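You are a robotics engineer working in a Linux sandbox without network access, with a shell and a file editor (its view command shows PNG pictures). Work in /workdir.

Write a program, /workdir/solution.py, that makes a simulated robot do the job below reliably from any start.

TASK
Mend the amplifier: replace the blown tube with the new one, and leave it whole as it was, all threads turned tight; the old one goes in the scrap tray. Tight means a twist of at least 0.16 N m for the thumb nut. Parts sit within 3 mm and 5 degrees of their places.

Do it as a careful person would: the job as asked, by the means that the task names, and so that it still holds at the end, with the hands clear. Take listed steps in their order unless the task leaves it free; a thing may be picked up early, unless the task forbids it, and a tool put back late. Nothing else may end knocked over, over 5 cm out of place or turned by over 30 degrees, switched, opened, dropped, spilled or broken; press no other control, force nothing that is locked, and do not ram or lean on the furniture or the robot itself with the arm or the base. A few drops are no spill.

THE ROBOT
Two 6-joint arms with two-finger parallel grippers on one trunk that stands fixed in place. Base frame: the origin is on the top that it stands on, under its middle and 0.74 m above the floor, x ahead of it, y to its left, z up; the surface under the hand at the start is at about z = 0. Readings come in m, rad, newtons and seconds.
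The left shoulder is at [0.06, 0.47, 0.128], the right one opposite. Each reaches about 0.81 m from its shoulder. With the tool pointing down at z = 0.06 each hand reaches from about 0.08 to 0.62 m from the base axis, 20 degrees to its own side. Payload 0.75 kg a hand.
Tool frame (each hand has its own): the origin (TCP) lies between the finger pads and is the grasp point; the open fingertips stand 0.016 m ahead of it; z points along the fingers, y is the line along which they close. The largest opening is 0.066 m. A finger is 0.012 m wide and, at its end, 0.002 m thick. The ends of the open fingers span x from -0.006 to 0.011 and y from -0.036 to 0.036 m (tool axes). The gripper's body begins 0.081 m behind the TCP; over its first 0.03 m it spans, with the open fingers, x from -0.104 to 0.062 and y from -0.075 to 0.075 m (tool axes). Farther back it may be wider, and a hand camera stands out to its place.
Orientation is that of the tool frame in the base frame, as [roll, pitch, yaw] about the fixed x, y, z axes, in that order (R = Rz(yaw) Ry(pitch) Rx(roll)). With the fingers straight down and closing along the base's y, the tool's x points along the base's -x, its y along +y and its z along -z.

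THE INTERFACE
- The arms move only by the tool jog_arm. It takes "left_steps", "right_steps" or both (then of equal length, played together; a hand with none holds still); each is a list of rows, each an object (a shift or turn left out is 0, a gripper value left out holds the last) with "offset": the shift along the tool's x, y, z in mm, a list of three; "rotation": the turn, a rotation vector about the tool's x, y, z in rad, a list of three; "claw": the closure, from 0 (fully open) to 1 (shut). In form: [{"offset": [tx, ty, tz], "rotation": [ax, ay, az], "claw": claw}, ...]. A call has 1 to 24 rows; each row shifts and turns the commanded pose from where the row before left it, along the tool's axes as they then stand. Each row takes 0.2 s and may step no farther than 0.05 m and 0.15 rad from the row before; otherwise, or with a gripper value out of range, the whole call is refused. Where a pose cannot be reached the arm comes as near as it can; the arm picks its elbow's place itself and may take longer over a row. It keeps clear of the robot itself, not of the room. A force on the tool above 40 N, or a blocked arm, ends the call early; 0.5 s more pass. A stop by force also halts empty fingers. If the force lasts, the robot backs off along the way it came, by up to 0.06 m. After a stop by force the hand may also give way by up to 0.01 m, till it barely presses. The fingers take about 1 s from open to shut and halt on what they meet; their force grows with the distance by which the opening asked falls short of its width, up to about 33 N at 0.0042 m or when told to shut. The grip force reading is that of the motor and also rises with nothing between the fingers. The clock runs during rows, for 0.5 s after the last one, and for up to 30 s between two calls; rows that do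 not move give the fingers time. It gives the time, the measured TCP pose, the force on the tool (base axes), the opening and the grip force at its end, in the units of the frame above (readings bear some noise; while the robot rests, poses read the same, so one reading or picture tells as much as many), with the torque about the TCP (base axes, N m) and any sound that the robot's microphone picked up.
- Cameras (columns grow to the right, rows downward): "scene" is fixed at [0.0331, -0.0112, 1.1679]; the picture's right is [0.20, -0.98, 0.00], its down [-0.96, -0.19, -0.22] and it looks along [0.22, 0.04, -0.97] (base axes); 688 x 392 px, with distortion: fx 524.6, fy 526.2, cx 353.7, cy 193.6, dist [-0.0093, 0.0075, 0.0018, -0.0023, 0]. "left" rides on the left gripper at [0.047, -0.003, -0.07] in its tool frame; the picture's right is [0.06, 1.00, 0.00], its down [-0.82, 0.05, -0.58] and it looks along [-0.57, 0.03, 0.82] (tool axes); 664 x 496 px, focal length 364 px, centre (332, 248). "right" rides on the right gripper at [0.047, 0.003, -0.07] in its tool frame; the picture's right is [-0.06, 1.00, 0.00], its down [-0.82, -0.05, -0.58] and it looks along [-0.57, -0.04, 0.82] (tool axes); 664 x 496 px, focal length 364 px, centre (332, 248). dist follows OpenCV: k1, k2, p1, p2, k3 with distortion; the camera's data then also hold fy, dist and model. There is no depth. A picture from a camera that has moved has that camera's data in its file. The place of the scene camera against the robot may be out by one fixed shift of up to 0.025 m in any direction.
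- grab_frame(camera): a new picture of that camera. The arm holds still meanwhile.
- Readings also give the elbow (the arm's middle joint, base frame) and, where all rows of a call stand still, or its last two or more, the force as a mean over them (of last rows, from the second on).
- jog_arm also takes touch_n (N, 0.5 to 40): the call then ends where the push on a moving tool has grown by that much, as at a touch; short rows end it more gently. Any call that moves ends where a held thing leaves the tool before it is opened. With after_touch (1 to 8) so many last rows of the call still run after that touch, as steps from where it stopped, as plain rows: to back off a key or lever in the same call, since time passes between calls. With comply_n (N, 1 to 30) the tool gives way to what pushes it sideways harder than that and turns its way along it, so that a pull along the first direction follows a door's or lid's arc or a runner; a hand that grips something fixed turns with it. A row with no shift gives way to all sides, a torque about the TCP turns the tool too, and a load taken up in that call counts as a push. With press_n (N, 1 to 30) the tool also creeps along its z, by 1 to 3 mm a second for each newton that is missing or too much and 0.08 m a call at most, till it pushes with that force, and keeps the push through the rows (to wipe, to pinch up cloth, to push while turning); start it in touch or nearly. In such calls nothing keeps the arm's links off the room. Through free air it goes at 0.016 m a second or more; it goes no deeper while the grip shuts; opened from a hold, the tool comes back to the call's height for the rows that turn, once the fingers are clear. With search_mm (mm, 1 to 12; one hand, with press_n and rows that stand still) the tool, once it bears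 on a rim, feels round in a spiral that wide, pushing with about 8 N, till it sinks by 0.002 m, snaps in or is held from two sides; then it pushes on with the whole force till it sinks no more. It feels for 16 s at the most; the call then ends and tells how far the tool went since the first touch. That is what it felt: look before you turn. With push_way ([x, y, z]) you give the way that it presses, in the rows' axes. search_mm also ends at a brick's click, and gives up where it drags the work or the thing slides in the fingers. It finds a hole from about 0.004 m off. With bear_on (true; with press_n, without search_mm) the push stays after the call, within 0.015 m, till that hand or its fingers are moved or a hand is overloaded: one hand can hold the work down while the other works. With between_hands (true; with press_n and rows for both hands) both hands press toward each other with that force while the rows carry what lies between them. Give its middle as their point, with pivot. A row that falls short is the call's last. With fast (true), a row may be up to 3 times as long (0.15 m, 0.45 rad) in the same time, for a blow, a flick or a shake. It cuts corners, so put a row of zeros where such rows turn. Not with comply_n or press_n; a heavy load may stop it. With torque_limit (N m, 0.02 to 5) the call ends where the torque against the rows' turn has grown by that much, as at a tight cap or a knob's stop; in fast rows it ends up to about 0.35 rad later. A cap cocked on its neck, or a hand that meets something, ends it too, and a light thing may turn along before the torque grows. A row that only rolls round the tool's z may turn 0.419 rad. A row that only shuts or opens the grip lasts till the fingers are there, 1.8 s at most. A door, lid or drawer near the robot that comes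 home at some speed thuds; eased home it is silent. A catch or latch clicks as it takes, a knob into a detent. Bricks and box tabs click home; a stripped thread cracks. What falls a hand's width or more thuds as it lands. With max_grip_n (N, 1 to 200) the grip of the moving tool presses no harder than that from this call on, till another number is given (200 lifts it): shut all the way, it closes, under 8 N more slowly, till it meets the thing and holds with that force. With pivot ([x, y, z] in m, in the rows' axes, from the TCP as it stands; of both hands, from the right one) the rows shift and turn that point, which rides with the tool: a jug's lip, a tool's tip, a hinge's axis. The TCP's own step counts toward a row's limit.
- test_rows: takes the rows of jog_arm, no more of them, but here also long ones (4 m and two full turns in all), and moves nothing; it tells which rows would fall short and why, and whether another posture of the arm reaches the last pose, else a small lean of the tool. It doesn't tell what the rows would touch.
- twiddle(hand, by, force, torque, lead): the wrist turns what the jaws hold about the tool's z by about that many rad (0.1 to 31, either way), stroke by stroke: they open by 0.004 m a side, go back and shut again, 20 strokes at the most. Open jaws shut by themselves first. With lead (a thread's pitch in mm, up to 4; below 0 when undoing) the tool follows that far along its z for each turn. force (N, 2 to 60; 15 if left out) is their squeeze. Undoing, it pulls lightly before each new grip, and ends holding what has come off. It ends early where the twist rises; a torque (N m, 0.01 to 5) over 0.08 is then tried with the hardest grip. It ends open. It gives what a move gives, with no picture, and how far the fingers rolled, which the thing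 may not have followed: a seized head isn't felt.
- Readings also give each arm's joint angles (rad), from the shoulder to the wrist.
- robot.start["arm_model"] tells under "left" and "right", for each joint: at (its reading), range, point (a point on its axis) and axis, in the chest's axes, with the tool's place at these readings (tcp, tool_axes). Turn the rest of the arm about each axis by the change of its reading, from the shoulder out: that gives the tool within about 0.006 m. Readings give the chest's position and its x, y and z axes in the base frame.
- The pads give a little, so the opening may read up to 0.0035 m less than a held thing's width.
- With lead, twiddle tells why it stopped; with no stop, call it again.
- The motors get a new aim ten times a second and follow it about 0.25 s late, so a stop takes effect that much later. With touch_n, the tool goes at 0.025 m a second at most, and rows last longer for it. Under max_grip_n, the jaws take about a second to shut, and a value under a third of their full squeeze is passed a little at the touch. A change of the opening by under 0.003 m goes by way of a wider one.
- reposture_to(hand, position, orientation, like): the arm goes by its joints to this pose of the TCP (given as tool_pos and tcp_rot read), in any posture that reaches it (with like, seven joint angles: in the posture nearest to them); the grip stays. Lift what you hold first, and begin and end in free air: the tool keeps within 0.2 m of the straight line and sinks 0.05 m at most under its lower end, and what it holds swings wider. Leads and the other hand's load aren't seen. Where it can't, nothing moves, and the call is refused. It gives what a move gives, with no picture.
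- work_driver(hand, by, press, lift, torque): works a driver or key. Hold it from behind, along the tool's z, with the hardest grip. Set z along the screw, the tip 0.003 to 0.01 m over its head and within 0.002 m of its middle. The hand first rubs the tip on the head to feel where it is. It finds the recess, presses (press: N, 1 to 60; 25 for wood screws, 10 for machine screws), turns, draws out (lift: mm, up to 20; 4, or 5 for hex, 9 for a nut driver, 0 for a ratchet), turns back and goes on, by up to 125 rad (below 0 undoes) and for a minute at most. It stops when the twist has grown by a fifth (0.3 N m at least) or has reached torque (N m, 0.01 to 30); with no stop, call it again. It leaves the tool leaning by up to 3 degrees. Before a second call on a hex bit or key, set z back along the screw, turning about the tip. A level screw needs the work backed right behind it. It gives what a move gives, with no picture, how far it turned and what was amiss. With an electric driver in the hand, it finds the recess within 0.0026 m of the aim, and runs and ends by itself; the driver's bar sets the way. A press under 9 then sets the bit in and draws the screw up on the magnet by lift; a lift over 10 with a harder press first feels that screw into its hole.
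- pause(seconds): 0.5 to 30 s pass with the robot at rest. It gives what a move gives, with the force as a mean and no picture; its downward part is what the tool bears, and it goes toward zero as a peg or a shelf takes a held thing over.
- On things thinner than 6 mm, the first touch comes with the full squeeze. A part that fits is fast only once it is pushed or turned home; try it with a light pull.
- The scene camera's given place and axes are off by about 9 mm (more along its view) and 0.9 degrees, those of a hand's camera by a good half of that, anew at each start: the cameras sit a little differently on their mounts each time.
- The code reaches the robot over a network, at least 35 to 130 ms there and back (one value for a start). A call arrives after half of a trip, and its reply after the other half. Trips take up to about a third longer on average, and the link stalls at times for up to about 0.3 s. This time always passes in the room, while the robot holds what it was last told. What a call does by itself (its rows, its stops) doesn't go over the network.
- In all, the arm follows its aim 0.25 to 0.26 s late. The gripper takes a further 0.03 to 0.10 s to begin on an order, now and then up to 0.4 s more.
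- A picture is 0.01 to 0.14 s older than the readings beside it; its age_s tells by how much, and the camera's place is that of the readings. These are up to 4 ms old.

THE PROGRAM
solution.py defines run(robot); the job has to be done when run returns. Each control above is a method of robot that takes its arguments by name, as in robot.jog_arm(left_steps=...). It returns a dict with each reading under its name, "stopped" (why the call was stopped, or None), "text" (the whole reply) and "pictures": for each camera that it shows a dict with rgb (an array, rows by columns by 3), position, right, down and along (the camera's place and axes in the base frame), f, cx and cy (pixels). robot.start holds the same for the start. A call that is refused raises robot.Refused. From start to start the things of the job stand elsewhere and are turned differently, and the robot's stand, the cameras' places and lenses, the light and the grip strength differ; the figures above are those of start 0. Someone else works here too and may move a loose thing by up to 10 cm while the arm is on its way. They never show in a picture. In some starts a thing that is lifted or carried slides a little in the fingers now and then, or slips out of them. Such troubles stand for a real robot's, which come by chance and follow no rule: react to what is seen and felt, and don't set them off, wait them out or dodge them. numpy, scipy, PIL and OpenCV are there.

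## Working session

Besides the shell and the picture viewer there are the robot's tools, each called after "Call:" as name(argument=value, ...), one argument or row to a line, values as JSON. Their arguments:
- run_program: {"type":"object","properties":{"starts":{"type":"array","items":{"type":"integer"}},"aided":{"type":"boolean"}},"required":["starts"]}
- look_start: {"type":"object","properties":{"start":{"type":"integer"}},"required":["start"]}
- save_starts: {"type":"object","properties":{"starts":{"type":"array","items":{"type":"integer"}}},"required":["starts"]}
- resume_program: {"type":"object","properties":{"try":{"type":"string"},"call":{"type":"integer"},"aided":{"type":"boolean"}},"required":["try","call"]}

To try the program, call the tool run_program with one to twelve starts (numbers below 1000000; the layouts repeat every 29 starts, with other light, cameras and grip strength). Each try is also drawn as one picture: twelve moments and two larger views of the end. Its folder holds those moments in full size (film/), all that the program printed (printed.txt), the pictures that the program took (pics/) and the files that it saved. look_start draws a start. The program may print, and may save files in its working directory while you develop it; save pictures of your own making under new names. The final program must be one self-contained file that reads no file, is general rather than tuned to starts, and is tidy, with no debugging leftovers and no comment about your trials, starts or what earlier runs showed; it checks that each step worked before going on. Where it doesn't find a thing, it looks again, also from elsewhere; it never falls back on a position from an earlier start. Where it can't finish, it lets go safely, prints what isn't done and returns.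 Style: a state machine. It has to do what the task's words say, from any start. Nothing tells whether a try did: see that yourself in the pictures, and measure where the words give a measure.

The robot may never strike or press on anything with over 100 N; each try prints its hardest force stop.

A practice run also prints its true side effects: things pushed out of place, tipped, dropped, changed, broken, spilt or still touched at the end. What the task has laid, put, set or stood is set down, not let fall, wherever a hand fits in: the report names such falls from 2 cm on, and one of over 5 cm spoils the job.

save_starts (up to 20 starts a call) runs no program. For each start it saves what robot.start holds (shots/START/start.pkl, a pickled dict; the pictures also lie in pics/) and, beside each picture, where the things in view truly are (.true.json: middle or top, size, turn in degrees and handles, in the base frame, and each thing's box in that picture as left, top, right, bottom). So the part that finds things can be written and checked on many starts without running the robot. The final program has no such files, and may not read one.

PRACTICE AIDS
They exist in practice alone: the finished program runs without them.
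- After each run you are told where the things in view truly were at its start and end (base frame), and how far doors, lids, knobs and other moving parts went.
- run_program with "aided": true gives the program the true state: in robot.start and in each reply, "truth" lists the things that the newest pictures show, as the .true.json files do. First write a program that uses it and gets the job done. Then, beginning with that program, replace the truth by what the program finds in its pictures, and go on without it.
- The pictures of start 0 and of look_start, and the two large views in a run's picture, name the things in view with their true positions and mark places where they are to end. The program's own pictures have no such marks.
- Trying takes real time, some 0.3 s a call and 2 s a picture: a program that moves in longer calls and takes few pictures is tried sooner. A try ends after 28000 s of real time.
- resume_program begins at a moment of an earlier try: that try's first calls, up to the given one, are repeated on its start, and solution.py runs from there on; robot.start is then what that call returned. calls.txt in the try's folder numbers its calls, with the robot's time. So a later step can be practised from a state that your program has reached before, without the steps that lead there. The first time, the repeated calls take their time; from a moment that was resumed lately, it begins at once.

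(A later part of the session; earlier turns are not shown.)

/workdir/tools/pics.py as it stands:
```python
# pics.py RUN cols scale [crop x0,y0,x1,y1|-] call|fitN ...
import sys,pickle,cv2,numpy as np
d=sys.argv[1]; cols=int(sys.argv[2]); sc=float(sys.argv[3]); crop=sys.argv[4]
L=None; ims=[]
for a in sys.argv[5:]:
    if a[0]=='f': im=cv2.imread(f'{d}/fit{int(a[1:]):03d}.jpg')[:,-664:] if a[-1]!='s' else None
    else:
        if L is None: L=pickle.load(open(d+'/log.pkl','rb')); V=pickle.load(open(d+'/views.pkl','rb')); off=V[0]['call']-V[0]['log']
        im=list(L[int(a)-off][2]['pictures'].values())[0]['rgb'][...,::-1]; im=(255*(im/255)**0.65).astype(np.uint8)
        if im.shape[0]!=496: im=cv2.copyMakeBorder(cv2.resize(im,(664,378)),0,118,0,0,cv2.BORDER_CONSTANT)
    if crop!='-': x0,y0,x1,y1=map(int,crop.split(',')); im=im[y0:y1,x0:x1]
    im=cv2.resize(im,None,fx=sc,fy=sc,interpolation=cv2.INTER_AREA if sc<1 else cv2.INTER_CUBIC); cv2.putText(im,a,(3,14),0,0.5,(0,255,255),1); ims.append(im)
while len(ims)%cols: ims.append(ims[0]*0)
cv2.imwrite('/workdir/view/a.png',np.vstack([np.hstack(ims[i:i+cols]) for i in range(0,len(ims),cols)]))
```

```bash
cd /workdir && cat src/30_vision.py
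```

```text
# ---------------------------------------------------------------- vision

def sample(image, pixels):
    pixels = pixels.astype(np.float32)
    return cv2.remap(image, pixels[..., 0], pixels[..., 1], cv2.INTER_LINEAR, borderMode=cv2.BORDER_REPLICATE)


class View:
    """A picture, its colour classes (0 to 1 a pixel) and its camera."""

    def __init__(self, picture):
        rgb, self.focal = np.ascontiguousarray(picture['rgb']), picture['f']
        self.centre = np.array([picture['cx'], picture['cy']]) - 0.5
        self.size = np.array(rgb.shape[1::-1])
        if 'dist' in picture:
            lens = np.array([[self.focal, 0, self.centre[0]], [0, picture['fy'], self.centre[1]], [0, 0, 1]])
            plain = lens.copy()
            plain[1, 1] = self.focal
            rgb = cv2.undistort(rgb, lens, np.array(picture['dist'], float), None, plain)
        axes = np.c_[picture['right'], picture['down'], picture['along']]
        self.pose = frame(Rotation.from_matrix(axes).as_matrix(), picture['position'])
        self.image = cv2.GaussianBlur(rgb.astype(np.float32), (0, 0), 0.8)
        self.hidden = np.zeros(rgb.shape[:2], np.float32)
        self.maps = self.classify()

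    def hues(self):
        r, g, b = np.moveaxis(self.image + 6, 2, 0)
        return np.log(r / g), np.log(g / b), self.image.max(2)

    def balance(self):
        """Even out colour cast and brightness by the green table."""
        warm, gold, value = self.hues()
        table = self.image[(warm < 0) & (gold - warm > 0.3) & (value > 60)]
        if len(table) > 0.01 * value.size:
            self.image *= (TABLE_RGB / np.percentile(table, 70, axis=0)).clip(0.7, 1.4).astype(np.float32)

    def classify(self):
        glare = ramp(self.image[..., 0], 215, 240)
        self.balance()
        warm, gold, value = self.hues()
        green = ramp(gold - warm, 0.17, 0.33) * ramp(warm, -0.02, -0.1) * ramp(value, 22, 40)
        red = ramp(warm - gold, 0.1, 0.32) * ramp(gold, 0.4, 0.22)
        yellow = ramp(gold, 0.4, 0.7) * ramp(warm, -0.1, 0) * ramp(warm, 0.65, 0.5)
        grey = np.clip(1 - green - red - yellow, 0, 1)
        return dict(green=green, red=red, yellow=yellow, thing=1 - green, black=ramp(value, 70, 45),
                    dark=grey * ramp(value, 125, 95), light=grey * ramp(value, 95, 125), grey=grey,
                    brass=np.maximum(ramp(gold, 0.4, 0.7) * ramp(warm, -0.15, -0.05), glare),
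                    crimson=ramp(warm - 1.5 * gold, 0.3, 0.6))

    def pixels(self, points):
        """Pixels of points that are given in the camera's frame."""
        return points[..., :2] / np.maximum(points[..., 2:], 1e-3) * self.focal + self.centre

    def project(self, points):
        return self.pixels(apply(inv(self.pose), points))

    def shows(self, pixels, margin=4):
        inside = ((pixels > margin) & (pixels < self.size - 1 - margin)).all(-1)
        column, row = np.moveaxis(np.clip(pixels, 0, self.size - 1).astype(int), -1, 0)
        return inside & (self.hidden[row, column] < 0.5)

    def on_plane(self, pixel, height):
        ray = self.pose[:3, :3] @ np.r_[(pixel - self.centre) / self.focal, 1]
        return self.pose[:3, 3] + ray * (height - self.pose[2, 3]) / min(ray[2], -1e-3)

    def hide(self, solids, pose, margin=5):
        """Rule out the part of the picture that these solids cover."""
        for solid in solids:
            hull = cv2.convexHull(self.project(apply(pose, solid.points)).clip(-9000, 9000).astype(np.int32))
            cv2.fillConvexPoly(self.hidden, hull, 1)
            cv2.polylines(self.hidden, [hull], True, 1, 2 * margin)

    def outline(self, camera, solids, keep=None, gap=6):
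        """Visible outline points, normals and colours; camera is the pose in the solids' frame."""
        eye = camera[:3, 3]
        parts = [(*s.outline(eye, gap / self.focal), k) for k, s in enumerate(solids) if s.colour]
        points, normals = (np.vstack([part[i] for part in parts]) for i in (0, 1))
        owner = np.concatenate([np.full(len(part[0]), part[2]) for part in parts])
        colours = np.array([s.colour or '' for s in solids])[owner]
        seen = apply(inv(camera), points)
        good = (seen[:, 2] > 0.01) & self.shows(self.pixels(seen))
        if keep:
            good &= keep(points)
        aside = normals * seen[:, 2:] * 3 / self.focal
        near = eye + (points - eye) * 0.985
        for k, solid in enumerate(solids):
            i = np.flatnonzero(good & (owner != k))
            alike = (colours[i] == solid.colour) | (solid.colour is None)
            good[i] = ~(solid.blocks(eye, near[i] - aside[i]) | solid.blocks(eye, near[i] + aside[i])
                        | alike & solid.blocks(eye, points[i] + aside[i], 9))
        return points[good], normals[good], colours[good]

    def classes_at(self, pixels, colours):
        """Each row of pixels looked up in the map of that row's colour."""
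        found = np.zeros(pixels.shape[:2], np.float32)
        for colour in set(colours):
            found[colours == colour] = sample(self.maps[colour], pixels[colours == colour])
        return found

    def find_edges(self, pixels, ways, colours, reach):
        """How far along ways each colour ends, in pixels, and whether it does so within reach."""
        across = ways[:, None, ::-1] * [1, -1]

        def shades_along(line):
            return sum(sample(self.image, line + across * a) for a in (-1.5, 0, 1.5)) / 3

        def fall(values, half):
            kernel = np.r_[np.ones(half), 0, -np.ones(half)].astype(np.float32) / half
            return cv2.filter2D(values, -1, kernel[None])[:, 4:-4]

        steps = np.arange(-reach - 4, reach + 5.0)
        line, steps = pixels[:, None] + ways[:, None] * steps[:, None], steps[4:-4]
        sharpness = norm(fall(np.log(shades_along(line) + 12), 2), axis=2)
        drop = fall(self.classes_at(line, colours), 4) + 0.8 * sharpness / (sharpness + 0.25)
        best = (drop - 0.25 * abs(steps) / reach).argmax(1)
        offset = steps[best]
        for _ in range(2):
            shades = shades_along(pixels[:, None] + ways[:, None] * (offset[:, None] + np.arange(-3, 3.1, 0.5))[..., None])
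            outer = shades[:, -2:].mean(1, keepdims=True)
            change = shades[:, :2].mean(1, keepdims=True) - outer
            contrast = (change ** 2).sum(2) + 1e-6
            offset = offset + 6.5 * ((((shades - outer) * change).sum(2) / contrast).clip(0, 1).mean(1) - 0.5)
        return offset, (drop[np.arange(len(best)), best] > 0.5) & (contrast[:, 0] > 10 ** 2)


class Fit:
    """Fits unknowns x (prior: zero mean, covariance cov) so that outlines meet the pictures' edges.

    camera(view, x) is the camera's pose in the frame of the solids.  The results are x, cov,
    count (outline points that lie on an edge) and score (their share).
    """

    def __init__(self, views, solids, camera, cov, keep=None, tries=3):
        self.views, self.solids, self.camera, self.keep = views, solids, camera, keep
        values, vectors = np.linalg.eigh(cov)
        self.root = vectors * np.sqrt(values.clip(0))
        results = [self.refine(start) for start in self.starts(tries)]
        self.score, self.count, white, information = max(results, key=lambda r: r[0] - 0.002 * r[2] @ r[2])
        self.x, self.cov = self.root @ white, self.root @ inv(information) @ self.root.T

    def linearise(self, view, white):
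        """Outline pixels, their normals and colours, and how they move with the whitened unknowns."""
        x = self.root @ white
        camera = self.camera(view, x)
        back = inv(camera)
        moves = np.array([back @ self.camera(view, x + 1e-5 * e) for e in np.eye(len(x))])
        moves = np.c_[moves[:, 2, 1], moves[:, 0, 2], moves[:, 1, 0], moves[:, :3, 3]].T / 1e-5 @ self.root
        points, normals, colours = view.outline(camera, self.solids, self.keep)
        seen = apply(back, points)
        flow = -np.cross(moves[:3].T, seen[:, None]) - moves[3:].T
        depth = seen[:, None, 2:]
        flow = (flow[..., :2] - flow[..., 2:] * seen[:, None, :2] / depth) * view.focal / depth
        return view.pixels(seen), unit((normals @ camera[:3, :3])[:, :2]), colours, flow

    def starts(self, tries):
        """The most promising of many draws from the prior."""
        draws = np.random.default_rng(0).normal(0, 1.2, (2500, self.root.shape[1]))
        draws[0] = 0
        merit, widest = -0.002 * (draws ** 2).sum(1) * 6 / draws.shape[1], 0.0
        for view in self.views:
            pixels, ways, colours, flow = self.linearise(view, draws[0])
            if len(pixels):
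                spread = math.sqrt((flow ** 2).sum((1, 2)).mean() / 2)
                widest = max(widest, spread)
                moved = pixels[:, None] + np.einsum('kn,pnc->pkc', draws, flow, optimize=True)
                for band in (2, np.clip(spread / 3, 3, 9)):
                    aside = ways[:, None] * band
                    drop = view.classes_at(moved - aside, colours) - view.classes_at(moved + aside, colours)
                    merit += drop.mean(0) / len(self.views)
        return draws[:1] if widest < 2 else draws[np.argsort(-merit)[:tries]]

    def refine(self, white):
        for reach in (10, 7, 4, 3, 3):
            offsets, slopes, total = [np.zeros(0)], [np.zeros((0, len(white)))], 0
            for view in self.views:
                pixels, ways, colours, flow = self.linearise(view, white)
                total += len(pixels)
                if len(pixels):
                    offset, found = view.find_edges(pixels, ways, colours, reach)
                    offsets.append(offset[found])
                    slopes.append((flow * ways[:, None]).sum(2)[found])
            misses, slopes = np.concatenate(offsets), np.vstack(slopes)
            scale = max(1.0, reach / 2.5)
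            for _ in range(4):
                weight = 0.5 / (1 + (misses / scale) ** 2) ** 2 / scale ** 2
                information = slopes.T @ (slopes * weight[:, None]) + np.eye(len(white))
                change = np.linalg.solve(information, slopes.T @ (weight * misses) - white)
                white, misses = white + change, misses - slopes @ change
        count = int((abs(misses) < 1.5).sum())
        return count / max(total, 10), count, white, information


def fit_thing(views, solids, guess, turns, shifts, **options):
    """Fit a thing's pose; turns (degrees) and shifts (mm) are the guess's spreads in its own axes."""
    spread = np.r_[np.multiply(turns, DEG), np.multiply(shifts, MM)]
    fit = Fit(views, solids, lambda view, x: inv(guess @ step_pose(x)) @ view.pose, np.diag(spread ** 2), **options)
    fit.pose = guess @ step_pose(fit.x)
    return fit


def blobs(mask, least):
    """(area, middle) of the mask's patches, the largest first."""
    _, _, stats, middles = cv2.connectedComponentsWithStats(mask.astype(np.uint8))
    order = np.argsort(-stats[1:, 4]) + 1
    return [(stats[k, 4], middles[k]) for k in order if stats[k, 4] >= least]


def table_grid(xs, ys, pitch, height=0.0):
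    x, y = np.meshgrid(np.arange(*xs, pitch), np.arange(*ys, pitch), indexing='ij')
    return np.stack([x, y, np.full_like(x, height)], -1)


def find_amplifier(view):
    """The fit of the amplifier in one picture, or None."""
    spots = table_grid((0, 0.65), (-0.6, 0.6), 0.008, DECK).reshape(-1, 3)
    spots = spots[view.shows(view.project(spots))]
    if len(spots) < 10:
        return None
    spread = 0.06 * view.focal / np.median(norm(spots - view.pose[:3, 3], axis=1))
    redness = sample(cv2.GaussianBlur(view.maps['crimson'], (0, 0), spread), view.project(spots)[None])[0]
    spots = spots[np.argsort(-redness)[:1500]]
    solids, guesses = CHASSIS + CAGE, []
    for yaw in np.arange(0, 360, 7.5) * DEG:
        pose = flat_pose(*(spots[0] - 0.04 * level(yaw))[:2], yaw)
        camera = inv(pose) @ view.pose
        points, normals, colours = view.outline(camera, solids)
        if len(points) > 20:
            moved = view.project(apply(pose, points)[:, None] + spots - spots[0])
            aside = 3 * unit((normals @ camera[:3, :3])[:, None, :2])
            merit = (view.classes_at(moved - aside, colours) - view.classes_at(moved + aside, colours)).mean(0)
            guesses.append((merit.max(), shifted(pose, spots[merit.argmax()] - spots[0])))
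    guesses.sort(key=lambda guess: -guess[0])
    fits = [fit_thing([view], solids, pose, (0.5, 0.5, 4), (8, 8, 3), tries=1) for _, pose in guesses[:5]]
    return max((fit for fit in fits if fit.score > 0.35 and fit.count > 22), key=lambda fit: fit.count, default=None)
```

```bash
cd /workdir && cat src/40_arm.py
```

```text
# ---------------------------------------------------------------- arms

class Calibration:
    """A Kalman filter over the amplifier's place and each arm's joint and camera errors."""

    OFFSET, SLACK, MOUNT = slice(0, 6), slice(6, 12), slice(12, 18)
    SLACK_SPREAD = np.array([0.15, 0.1, 0.1, 0.25, 0.25, 0.25]) * DEG
    DRIFT = np.array([0.05, 0.15, 0.2, 0.3, 0.3, 0.1]) * DEG

    def __init__(self):
        spread = np.r_[np.full(6, 2 * DEG), self.SLACK_SPREAD, np.full(3, 0.35 * DEG), 4 * MM, 4 * MM, 8 * MM]
        self.x = np.zeros(39)
        self.cov = np.diag(np.r_[np.zeros(3), spread, spread] ** 2)
        self.index = dict(left=np.arange(3, 21), right=np.arange(21, 39))

    def set_amplifier(self, pose, spread):
        self.x[:3] = *pose[:2, 3], bearing(pose[:3, 0])
        self.cov[:3, :3] += np.diag([spread, spread, 1.5 * spread]) ** 2

    def age(self, side, travel):
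        """Let the joint errors wander over this much joint travel."""
        slack, offset = self.index[side][self.SLACK], self.index[side][self.OFFSET]
        kept = np.exp(-0.1 - abs(travel) / 0.03)
        self.x[slack] *= kept
        self.cov[slack] *= kept[:, None]
        self.cov[:, slack] *= kept
        self.cov[slack, slack] += self.SLACK_SPREAD ** 2 * (1 - kept ** 2)
        self.cov[offset, offset] += self.DRIFT ** 2 * min(norm(travel[:5]), 1.5)

    def update(self, view, solids, camera, least_score, **options):
        fit = Fit([view], solids, lambda _, x: camera(self.x + x), self.cov, **options)
        good = fit.score >= least_score and fit.count >= 20
        if good:
            self.x, self.cov = self.x + fit.x, fit.cov
        return good


class Lag:
    """Learns how far each joint trails its command: by a sag, and by friction along its way."""

    FRICTION = np.array([2.5, 7.5, 6.5, 3.0, 3.5, 2.5]) * 1e-3

    def __init__(self):
        self.x = np.c_[np.zeros(6), self.FRICTION]
        self.cov = np.array([np.diag([5e-3, 0.4 * friction]) ** 2 for friction in self.FRICTION])

    def lead(self, way):
        return self.x[:, 0] + self.x[:, 1] * way

    def doubt(self, spread):
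        self.cov[:, 0, 0] += spread ** 2

    def learn(self, way, travel, lag):
        self.doubt(1e-3 + 0.02 * min(norm(travel), 0.4))
        for k in np.flatnonzero(abs(way) == 1):
            slope = np.array([1, way[k]])
            noise = 1.2e-3 + 0.02 * min(norm(travel), 0.3)
            gain = self.cov[k] @ slope / (slope @ self.cov[k] @ slope + noise ** 2)
            self.x[k] += gain * np.clip(lag[k] - slope @ self.x[k], -0.025, 0.025)
            self.cov[k] -= np.outer(gain, slope @ self.cov[k])
        self.x = self.x.clip([-0.07, 0], [0.07, 0.03])


class Arm:
    """One arm: its kinematics, its moves and its camera."""

    UPPER, ELBOW_SET, FOREARM, HAND = 0.3, 0.05955, 0.3, 0.1997
    LOWEST = np.array([-3.05, -1.81, 0.5, -3.05, 0.1, -3.05])
    HIGHEST = np.array([3.05, 1.22, 3.1, 3.05, 2.199, 3.05])
    WIDEST = 66 * MM

    def __init__(self, robot, side, calibration):
        self.robot, self.side, self.calibration = robot, side, calibration
        start = robot.start
        self.shoulder = np.add(start['chest position'], start['arm_model'][side]['point'][1]).round(3)
        mirror = 1 if side == 'left' else -1
        axes = [[0.06 * mirror, -0.8165, -0.5742], [0.9982, 0.049 * mirror, 0.0345 * mirror], [0, -0.5752, 0.818]]
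        self.stated_mount = frame(Rotation.from_matrix(axes).as_matrix(), (0.0473, -0.003 * mirror, -0.069))
        self.signs = np.array([-mirror, 1, 1, -mirror, 1, -mirror])
        self.note(start)
        self.aim = self.joints.copy()
        self.lag = Lag()
        self.joints_at_picture = self.joints

    # ---- kinematics

    def forward(self, q):
        base = turn(UP * q[0])
        upper, fore = base @ turn([0, q[1], 0]), base @ turn([0, q[1] + q[2], 0])
        tool = fore @ turn(UP * q[3]) @ turn([0, q[4], 0]) @ turn(UP * q[5])
        wrist = self.shoulder + upper @ [self.ELBOW_SET, 0, self.UPPER] + fore[:, 2] * self.FOREARM
        return frame(tool, wrist + tool[:, 2] * self.HAND)

    def inverse(self, pose):
        """Joint angles, elbow up; out of reach the elbow comes out straight."""
        wrist = pose[:3, 3] - self.HAND * pose[:3, 2] - self.shoulder
        out, span, upper = norm(wrist[:2]), norm(wrist), math.hypot(self.UPPER, self.ELBOW_SET)
        bend = math.acos(np.clip((upper ** 2 + span ** 2 - self.FOREARM ** 2) / (2 * upper * span), -1, 1))
        lift = math.atan2(out, wrist[2]) - bend
        fore = math.atan2(out - upper * math.sin(lift), wrist[2] - upper * math.cos(lift))
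        lift -= math.atan2(self.ELBOW_SET, self.UPPER)
        m = (turn(UP * bearing(wrist)) @ turn([0, fore, 0])).T @ pose[:3, :3]
        return np.array([bearing(wrist), lift, fore - lift, math.atan2(m[1, 2], m[0, 2]),
                         math.acos(np.clip(m[2, 2], -1, 1)), math.atan2(m[2, 1], -m[2, 0])])

    def errors(self, x=None):
        return (self.calibration.x if x is None else x)[self.calibration.index[self.side]]

    def offsets(self, x=None):
        return self.errors(x)[Calibration.OFFSET] + self.errors(x)[Calibration.SLACK]

    def mount(self, x=None):
        return self.stated_mount @ step_pose(self.errors(x)[Calibration.MOUNT])

    @property
    def pose(self):
        return self.forward(self.joints + self.offsets())

    def leeway(self, pose):
        """How far, in rad, the nearest joint is from its limit; below zero out of reach."""
        q = self.inverse(pose) - self.offsets()
        return min((q - self.LOWEST).min(), (self.HIGHEST - q).min())

    def outward(self, point):
        return bearing(np.subtract(point[:2], self.shoulder[:2]))

    def leaned(self, pose):
        """The pose, with the fingers leaned away from the shoulder as far as its reach needs."""
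        axis = level(self.outward(pose[:3, 3]) - math.pi / 2)
        for lean in np.arange(0, 60) * DEG:
            result = swung(pose, axis * lean, pose[:3, 3])
            q = self.inverse(result) - self.offsets()
            if q[2] > self.LOWEST[2] and q[4] < self.HIGHEST[4] - 0.03:
                return result
        raise Trouble(f'the {self.side} hand cannot reach {pose[:3, 3].round(3)}')

    # ---- moves

    def note(self, reply):
        self.reply = reply
        self.joints = np.delete(reply[f'{self.side}_joint angles'], 2) * self.signs
        self.width = reply[f'{self.side}_width']
        self.force = np.array(reply[f'{self.side}_force'])
        self.torque = np.array(reply[f'{self.side}_ft_torque'])

    def lose_aim(self):
        """The robot has changed the commanded pose by itself: take it to be where the arm is."""
        self.aim = self.joints.copy()
        self.lag.x[:, 0] = 0
        self.lag.doubt(0.01)

    def play(self, rows, **options):
        """Play rows; a stop is a trouble."""
        for first in range(0, len(rows), 24):
            self.note(self.robot.jog_arm(**{f'{self.side}_steps': rows[first:first + 24]}, **options))
            if self.reply['stopped'] or 'press_n' in options:
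                self.lose_aim()
            if self.reply['stopped']:
                raise Trouble(f'the {self.side} hand was stopped: {self.reply["stopped"]}')

    def rows_to(self, aim, pace=0.035, spin=0.14):
        """Rows that take the command in a straight line to these joint angles."""
        ends = []
        for q in (self.aim, aim):
            pose = self.forward(q)
            lean = turn_between(-UP, pose[:3, 2])
            heading = bearing(-turn(-lean) @ pose[:3, 0])
            ends.append(np.r_[pose[:3, 3], lean, q[0] - q[5] + wrap(heading - q[0] + q[5])])
        change = ends[1] - ends[0]
        count = max(1, math.ceil(norm(change[:3]) / pace), math.ceil((norm(change[3:6]) + abs(change[6])) / spin))
        way = [frame(turn(s[3:6]), s[:3]) @ hand_pose((0, 0, 0), s[6]) for s in np.linspace(*ends, count + 1)]
        self.aim = aim
        steps = [pose_step(inv(a) @ b) for a, b in zip(way, way[1:])]
        return [dict(offset=(s[3:] / MM).tolist(), rotation=s[:3].tolist()) for s in steps]

    def roll_rows(self, angle, spin=0.418):
        count = max(1, math.ceil(abs(angle) / spin))
        self.aim = self.aim + [0, 0, 0, 0, 0, angle]
        return [dict(rotation=[0.0, 0.0, float(angle / count)])] * count

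    def move(self, pose, pace=0.035, free=True, **options):
        """Go straight to a pose, leading each joint by its lag, which a free move also learns."""
        goal = self.inverse(pose) - self.offsets()
        travel = goal - self.joints
        way = np.sign(travel) * (abs(travel) > 1.0e-3)
        ahead = goal + self.lag.lead(way)
        self.play(self.rows_to(ahead, pace) + [{}] + self.rows_to(goal + self.lag.lead(0.3 * way)), **options)
        if free:
            self.lag.learn(way, travel, ahead - self.joints)

    def miss(self, pose, point=(0, 0, 0)):
        """From where a point of the tool is to where it would be at this pose."""
        return apply(pose, point) - apply(self.pose, point)

    def settle(self, pose, within=0.8 * MM, point=(0, 0, 0), pace=0.035, tries=6):
        """Move in free air till a point of the tool is in place; heights count half."""
        for _ in range(tries):
            self.move(pose, pace)
            if norm(self.miss(pose, point) * [1, 1, 0.5]) < within:
                return True
        return False

    def open(self, width=WIDEST):
        self.play([dict(claw=float(np.clip(1 - width / self.WIDEST, 0, 1)))])

    def grip(self, force=200):
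        self.play([dict(claw=1.0), {}], max_grip_n=force)
        return self.width

    # ---- camera

    def view_of(self, picture):
        view = View(picture)
        self.calibration.age(self.side, self.joints - self.joints_at_picture)
        self.joints_at_picture = self.joints
        view.pose = self.pose @ self.mount()
        return view

    def see_fingers(self, view):
        """Learn the camera's place on the hand from the fingers' outlines."""
        def keep(points):
            return points[:, 2] > np.where(points[:, 0] < 0, -22 * MM, -12 * MM)
        return self.calibration.update(view, finger_solids(self.width), self.mount, 0.65, keep=keep)

    def look(self, landmarks=None, held=(), least_score=0.5):
        """Take a picture; landmarks (solids in the amplifier's frame) make its pose exact."""
        view = self.view_of(self.robot.grab_frame(camera=self.side)['pictures'][self.side])
        view.hide(held, self.pose)
        self.hide_fingers(view)
        view.exact = bool(landmarks) and self.calibration.update(
            view, landmarks,
            lambda x: inv(flat_pose(*x[:3])) @ self.forward(self.joints + self.offsets(x)) @ self.mount(x), least_score)
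        view.pose = self.pose @ self.mount()
        view.hidden[:] = 0
        self.hide_fingers(view)
        return view

    def hide_fingers(self, view):
        view.hide(finger_solids(self.width, None, whole=True), self.pose)
```

```bash
cd /workdir && cat exp/dev.py exp/common.py lib.py build show pics.py
```

```text
# ======== dev wrapper
import pickle, time, traceback, sys
LOG=[]; TXT=open('dev.txt','w'); NCALL=[0]
def f1(a,n=1): return '['+' '.join(f'{x:.{n}f}' for x in np.ravel(a))+']'
def say(*a): print(*a,file=TXT,flush=True)
def pstr(T):
    lean=turn_between(-UP,T[:3,2]); return f1(T[:3,3]/MM)+f1(lean[:2]/DEG)+' hd %.1f'%(bearing(-turn(-lean)@T[:3,0])/DEG)
def ostr(T):
    lean=turn_between(UP,T[:3,2]); return f1(T[:3,3]/MM)+f1(lean[:2]/DEG)+' yaw %.1f'%(bearing(turn(-lean)@T[:3,0])/DEG)
class Rec:
    def __init__(s,r): s._r=r; s.start=r.start; s.Refused=r.Refused; s.truth=r.start.get('truth'); LOG.append(('start',{},r.start))
    def __getattr__(s,n):
        def f(**kw):
            o=getattr(s._r,n)(**kw); NCALL[0]+=1
            LOG.append((n,kw,o))
            if o.get('truth'): s.truth=o['truth']
            s.lastkw=(n,{k:(v if 'steps' not in k else len(v)) for k,v in kw.items()})
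            return o
        return f
_note=Arm.note
def note(s,o):
    _note(s,o)
    if not hasattr(s,'aim'): return
    std=('time_s','left_','right_','chest','left joints','right joints','truth','stops so far')
    extra=[l for l in o['text'].split('\n') if not l.startswith(std)]
    n,kw=s.robot.lastkw
    say(f"#{NCALL[0]} t{o['time_s']:.0f} {s.side[0]} {n[:3]}",*[f'{k}={v}' if 'steps' not in k else v for k,v in kw.items()],'|',pstr(s.pose),'F'+f1(s.force,0),'Tz%.2f w%.1f'%(s.torque[2],s.width/MM),*extra)
Arm.note=note
_fit=Fit.__init__; NFIT=[0]
def fit_init(s,views,solids,camera,cov,**kw):
    t=time.time(); _fit(s,views,solids,camera,cov,**kw); NFIT[0]+=1
    who=[f.name for f in traceback.extract_stack()[-4:-1]]
    w=np.linalg.lstsq(s.root,s.x,rcond=1e-6)[0]
    say(f'#{NCALL[0]}   fit{NFIT[0]} {"/".join(who[:2])} score {s.score:.2f} n {s.count} chi {norm(w):.1f} ({time.time()-t:.1f}s)')
    ims=[]
    for v in views:
        im=np.ascontiguousarray((255*(v.image[...,::-1].clip(0,255)/255)**0.7).astype(np.uint8)); c=camera(v,s.x)
        P,N,C=v.outline(c,solids,s.keep)
        cv2.drawContours(im,cv2.findContours(v.hidden.astype(np.uint8),cv2.RETR_LIST,cv2.CHAIN_APPROX_SIMPLE)[0],-1,(120,60,0),1)
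        if len(P):
            px=v.pixels(apply(inv(c),P)); off,ok=v.find_edges(px,unit((N@c[:3,:3])[:,:2]),C,3)
            for u,g in zip(px,ok&(abs(off)<1.5)): cv2.circle(im,tuple(np.round(u).astype(int)),1,(255,255,0) if g else (255,0,255),-1)
        ims.append(cv2.copyMakeBorder(im,0,496-im.shape[0],0,0,cv2.BORDER_CONSTANT))
    cv2.imwrite(f'fit{NFIT[0]:03d}.jpg',np.hstack(ims),[cv2.IMWRITE_JPEG_QUALITY,88])
Fit.__init__=fit_init
def true(robot,name):
    t=robot.truth; t=t['things'] if isinstance(t,dict) else t or []
    return [(x['centre'],x['yaw'],x['tilt']) for x in t if x['name']==name]
import io,base64,zlib
class _P(pickle.Pickler):
    def persistent_id(s,o):
        if isinstance(o,Rec): return 'robot'
        if isinstance(o,type) and globals().get(o.__name__) is o and o.__module__==__name__: return o.__name__
        if isinstance(o,View): return 'none'
def snap(tag,obj):
    b=io.BytesIO(); _P(b).dump((NCALL[0],NFIT[0],obj)); open(f'snap_{NCALL[0]:04d}_{tag}.txt','w').write(base64.b64encode(zlib.compress(b.getvalue())).decode()); say('--- snap',NCALL[0],tag)
def unsnap(robot):
    u=pickle.Unpickler(io.BytesIO(zlib.decompress(base64.b64decode(SNAP)))); u.persistent_load=lambda n:robot if n=='robot' else globals().get(n)
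    NCALL[0],NFIT[0],obj=u.load(); return obj
_look=Arm.look
VIEWS=[]
def look(s,*a,**k):
    v=_look(s,*a,**k); VIEWS.append(dict(call=NCALL[0],log=len(LOG)-1,side=s.side,pose=v.pose,tool=s.pose,width=s.width,amp=flat_pose(*s.calibration.x[:3]),exact=v.exact)); return v
Arm.look=look
_run=run
def run(robot):
    try: _run(Rec(robot))
    except BaseException: say(traceback.format_exc()); print(traceback.format_exc()[-400:])
    finally: pickle.dump(LOG,open('log.pkl','wb')); pickle.dump(VIEWS,open('views.pkl','wb'))
def setup(robot):
    cal=Calibration(); R=Arm(robot,'right',cal); L=Arm(robot,'left',cal)
    cal.set_amplifier(find_amplifier(View(robot.start['pictures']['scene'])).pose,0.02)
    for a in (R,L): a.see_fingers(a.view_of(robot.start['pictures'][a.side]))
    marks=CHASSIS+CAGE+placed(NUT,frame(None,(0,STUD_Y,NUT_SEAT)),True)+placed(NUT,frame(None,(0,-STUD_Y,NUT_SEAT)),True)
    for hd,at in ((0,(0.05,0,.27)),(1.6,(0.03,-0.03,.29)),(3.0,(0.03,-.05,.27))):
        R.move(R.leaned(hand_pose(apply(AMP(R),at),hd,-0.25))); R.look(marks)
    return cal,R,L,marks
def AMP(arm): return flat_pose(*arm.calibration.x[:3])
def nut_hand(arm,sy,z,pz=11): return AMP(arm)@hand_pose((0,sy*STUD_Y,z),-sy*math.pi/2,15*DEG)@frame(None,(0,0,-pz*MM))
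def relax(arm):
    arm.play(arm.rows_to(arm.joints+arm.lag.lead(0)))
OPEN=dict(claw=1-34/66)
def stroke(arm,back,by,force=10,**kw):
    return arm.play([OPEN]+arm.roll_rows(back)+[{},dict(claw=1.0)]+arm.roll_rows(by),max_grip_n=force,**kw)
def nutz(robot,arm):
    say('=====',[(f1(np.array(c)/MM,0),y,t) for c,y,t in true(robot,'thumb nut')])
def nut_at(p,hd,pz=11): return hand_pose(p,hd,15*DEG)@frame(None,(0,0,-pz*MM))
def tr(robot,*names):
    say('=====',[(n,f1(np.array(c)/MM,0),y,t) for n in names for c,y,t in true(robot,n)])
def press(arm,force,n,**kw): arm.play([{}]*n,press_n=force,push_way=(-arm.pose[2,:3]).round(3).tolist(),**kw)
def lower(arm,pose,most=0.014,step=0.0025):
    for d in np.arange(0,most,step):
        arm.move(raised(pose,-d),pace=0.004,free=False)
        if arm.miss(raised(pose,-d))[2]<-0.002 and arm.force[2]>3: break
    relax(arm)
def feel(arm,n=8,**kw):
    try: arm.play([{}]*n,**kw)
    except Trouble: pass
cat: build: No such file or directory
cat: show: No such file or directory
cat: pics.py: No such file or directory
```

```bash
cd /workdir && ls tools && cat tools/lib.py tools/build tools/show tools/last tools/pics.py tools/t7.py tools/t13.py; nproc; free -g; ls runs
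```

```text
ba.py
build
kin.py
last
lib.py
mont.py
pics.py
show
summ.py
t1.py
t10.py
t11.py
t12.py
t13.py
t2.py
t3.py
t4.py
t5.py
t6.py
t7.py
t8.py
t9.py
vis.py
import glob,pickle,sys
exec(''.join(open(f).read() for f in sorted(glob.glob('/workdir/src/*.py'))))
np.set_printoptions(precision=1,suppress=True,linewidth=200)
class Fake:
    def __init__(s,start): s.start=start
def load(d): return pickle.load(open(d+'/log.pkl','rb'))
import os,json
def views(d,calls=None):
    d=d if '/' in d else glob.glob(f'/workdir/runs/{d}*')[0]
    L=load(d); out=[]
    for m in pickle.load(open(d+'/views.pkl','rb')):
        if calls and m['call'] not in calls: continue
        o=L[m['log']][2]; v=View(o['pictures'][m['side']]); v.__dict__.update(m)
        v.hide(finger_solids(v.width,None,True),v.tool); t=o.get('truth') or []; v.truth=t['things'] if isinstance(t,dict) else t; out.append(v)
    return out
def overlay(v,camera,solids,gap=6,keep=None,im=None):
    if im is None: im=np.ascontiguousarray((255*(v.image[...,::-1].clip(0,255)/255)**0.7).astype(np.uint8))
    P,N,C=v.outline(camera,solids,keep,gap)
    if len(P):
        px=v.pixels(apply(inv(camera),P)); off,ok=v.find_edges(px,unit((N@camera[:3,:3])[:,:2]),C,3)
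        for u,g in zip(px,ok&(abs(off)<1.5)): cv2.circle(im,tuple(np.round(u).astype(int)),1,(255,255,0) if g else (255,0,255),-1)
    return im
def save(ims,cols,sc=1,name='a'):
    ims=[cv2.resize(i,None,fx=sc,fy=sc,interpolation=cv2.INTER_AREA if sc<1 else cv2.INTER_CUBIC) for i in ims]
    while len(ims)%cols: ims.append(ims[0]*0)
    cv2.imwrite(f'/workdir/view/{name}.png',np.vstack([np.hstack(ims[i:i+cols]) for i in range(0,len(ims),cols)]))
def bundle(V,cams,model,dims,sig=(0.3*DEG,1.5*MM),rounds=(6,4,3,3),gap=4):
    """cams: camera poses in model frame; dims: dict name->value (mm)"""
    names=list(dims); d=np.array([dims[n] for n in names],float); d0=d.copy(); X=np.zeros((len(V),6)); S=np.repeat(sig,3)
    def dist(v,c,s,px):
        h=ConvexHull(v.pixels(apply(inv(c),s.points))).equations; return (px@h[:,:2].T+h[:,2]).max(1)
    for reach in rounds:
        M=model(**dict(zip(names,d))); Md=[model(**dict(zip(names,d+0.05*e))) for e in np.eye(len(d))]; rows=[];res=[]
        for i,v in enumerate(V):
            c=cams[i]@step_pose(X[i])
            for k,s in enumerate(M):
                if not s.colour: continue
                P,N,C=v.outline(c,M,lambda p:abs(s.distance(p)+(s.radius/2))<1e-6+s.radius/2,gap)
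                if not len(P): continue
                px=v.pixels(apply(inv(c),P)); w=unit((N@c[:3,:3])[:,:2]); off,ok=v.find_edges(px,w,C,reach)
                J=np.zeros((len(P),len(d)+X.size)); b=dist(v,c,s,px)
                for j,m in enumerate(Md):
                    if not np.array_equal(m[k].points,s.points): J[:,j]=(b-dist(v,c,m[k],px))/0.05
                for j,e in enumerate(np.eye(6)): J[:,len(d)+6*i+j]=((v.pixels(apply(inv(c@step_pose(e*1e-5)),P))-px)*w).sum(1)/1e-5
                rows.append(J[ok]); res.append(off[ok])
        J=np.vstack(rows); r=np.concatenate(res); pr=np.r_[np.full(len(d),1/25),np.tile(1/S**2,len(V))]
        for _ in range(5):
            sc=max(1,reach/2.5); w=0.5/(1+(r/sc)**2)**2/sc**2; H=J.T@(J*w[:,None])+np.diag(pr)
            st=np.linalg.solve(H,J.T@(w*r)-pr*np.r_[d-d0,X.ravel()]); r=r-J@st; d+=st[:len(d)]; X+=st[len(d):].reshape(-1,6)
    sd=np.sqrt(np.diag(inv(H))); print(' '.join(f'{n}={x:.2f}({s:.2f})' for n,x,s in zip(names,d,sd)),'| n',len(r),'med %.2f'%np.median(abs(r)))
    return model(**dict(zip(names,d))),[c@step_pose(x) for c,x in zip(cams,X)]
#!/bin/bash
# build EXP [SNAPFILE] : experiment build
cd /workdir; (cat src/[1234]*.py exp/common.py exp/$1.py; [ -n "$2" ] && echo "SNAP='$(cat $2)'"; cat exp/dev.py) > solution.py; python3 -m py_compile solution.py
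#!/bin/bash
# show [RUN] : compact dev log
cat ${1:-$(/workdir/tools/last)}/dev.txt | cut -c1-400 | sed "s/'thumb nut', //g; s/max_grip_n/g/; s/push_way=[^]]*]//; s/ jog / /; s/look\/look //; s/ ([0-9.]*s)//; s/score //; s/; the commanded pose.*//; s/the [a-z]* tool went since the first touch/went/"
#!/bin/bash
ls -d /workdir/runs/* | sort | tail -${1:-1}
# pics.py RUN cols scale [crop x0,y0,x1,y1|-] call|fitN ...
import sys,pickle,cv2,numpy as np
d=sys.argv[1]; cols=int(sys.argv[2]); sc=float(sys.argv[3]); crop=sys.argv[4]
L=None; ims=[]
for a in sys.argv[5:]:
    if a[0]=='f': im=cv2.imread(f'{d}/fit{int(a[1:]):03d}.jpg')[:,-664:] if a[-1]!='s' else None
    else:
        if L is None: L=pickle.load(open(d+'/log.pkl','rb')); V=pickle.load(open(d+'/views.pkl','rb')); off=V[0]['call']-V[0]['log']
        im=list(L[int(a)-off][2]['pictures'].values())[0]['rgb'][...,::-1]; im=(255*(im/255)**0.65).astype(np.uint8)
        if im.shape[0]!=496: im=cv2.copyMakeBorder(cv2.resize(im,(664,378)),0,118,0,0,cv2.BORDER_CONSTANT)
    if crop!='-': x0,y0,x1,y1=map(int,crop.split(',')); im=im[y0:y1,x0:x1]
    im=cv2.resize(im,None,fx=sc,fy=sc,interpolation=cv2.INTER_AREA if sc<1 else cv2.INTER_CUBIC); cv2.putText(im,a,(3,14),0,0.5,(0,255,255),1); ims.append(im)
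while len(ims)%cols: ims.append(ims[0]*0)
cv2.imwrite('/workdir/view/a.png',np.vstack([np.hstack(ims[i:i+cols]) for i in range(0,len(ims),cols)]))
import pickle,json,time,glob
exec(''.join(open(f).read() for f in sorted(glob.glob('src/[123]*.py'))))
for s in range(29):
    d=pickle.load(open(f'shots/{s}/start.pkl','rb'))
    c=[x for x in json.load(open(f'shots/{s}/pics/000_scene.true.json'))['things'] if x['name']=='tube cage'][0]['centre']
    t=time.time(); f=find_amplifier(View(d['pictures']['right']))
    print(s,f and (round(f.score,2),f.count,((f.pose[:2,3]-c[:2])*1000).round().tolist(),round(bearing(f.pose[:3,0])/DEG,1)),round(time.time()-t,1),end=' | ')
exec(open('/workdir/tools/lib.py').read())
print([t for t in json.load(open('shots/8/pics/000_scene.true.json'))['things'] if t['name']=='new tube'])
V=views('017',(217,219,222)); V2=views('013',(168,170,172,174,176,178,180,182,188))+views('014',(203,))+views('017',(270,272))
def dome(r,z0,top,n=5): return [(r*math.cos(a),z0+(top-z0)*math.sin(a)) for a in np.linspace(0,1.35,n)]
def common(sr,sz,ry,py,pr,pz,qr,qz,tr,tz,ty):
    return CHASSIS+[lathe([(sr,58),(sr,sz)],'light'),lathe([(sr,58),(sr,sz)],'light',(0,ry)),lathe([(16,71),(16,90),(14.5,135),(6,145)],None,(0,ry)),
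      lathe([(pr,qz),(pr,pz)],'light',(0,py)),lathe([(qr,58),(qr,qz)],'light',(0,py))]+[lathe([(tr,58),(tr,tz)],'light',(0,y*ty)) for y in (1,-1)]
D=dict(sr=17,sz=70,ry=-56,py=56,pr=11,pz=112,qr=14,qz=61,tr=3,tz=71,ty=126)
M,C=bundle(V,[inv(v.amp)@v.pose for v in V],common,D,rounds=(9,6,4,3,3))
ims=[overlay(v,c,M) for v,c in zip(V,C)]
def full(br,b0,b1,gr,g0,gt,**k): return common(**k)+[lathe([(br,b0),(br,b1)],'black'),lathe([(gr,b1)]+dome(gr,g0,gt),'grey')]
M,C=bundle(V2,[inv(v.amp)@v.pose for v in V2],full,dict(D,br=16,b0=71,b1=90,gr=14.2,g0=131,gt=145),rounds=(9,6,4,3,3))
ims+=[overlay(v,c,M) for v,c in zip(V2,C) if v.call in (176,188,203,270)]
save([i[:330] for i in ims[:1]+ims[2:]],2,1.1)
2
               total        used        free      shared  buff/cache   available
Mem:               3           0           3           0           0           3
Swap:              0           0           0
003_start0
004_start1
004_start33
004_start37
005_start4
006_start1
007_start0
008_start0
009_start0
010_start0
011_start0
012_start0
013_start0
014_start0
015_start0
015_start4
016_start0
017_start0
018_start0
019_start0
```

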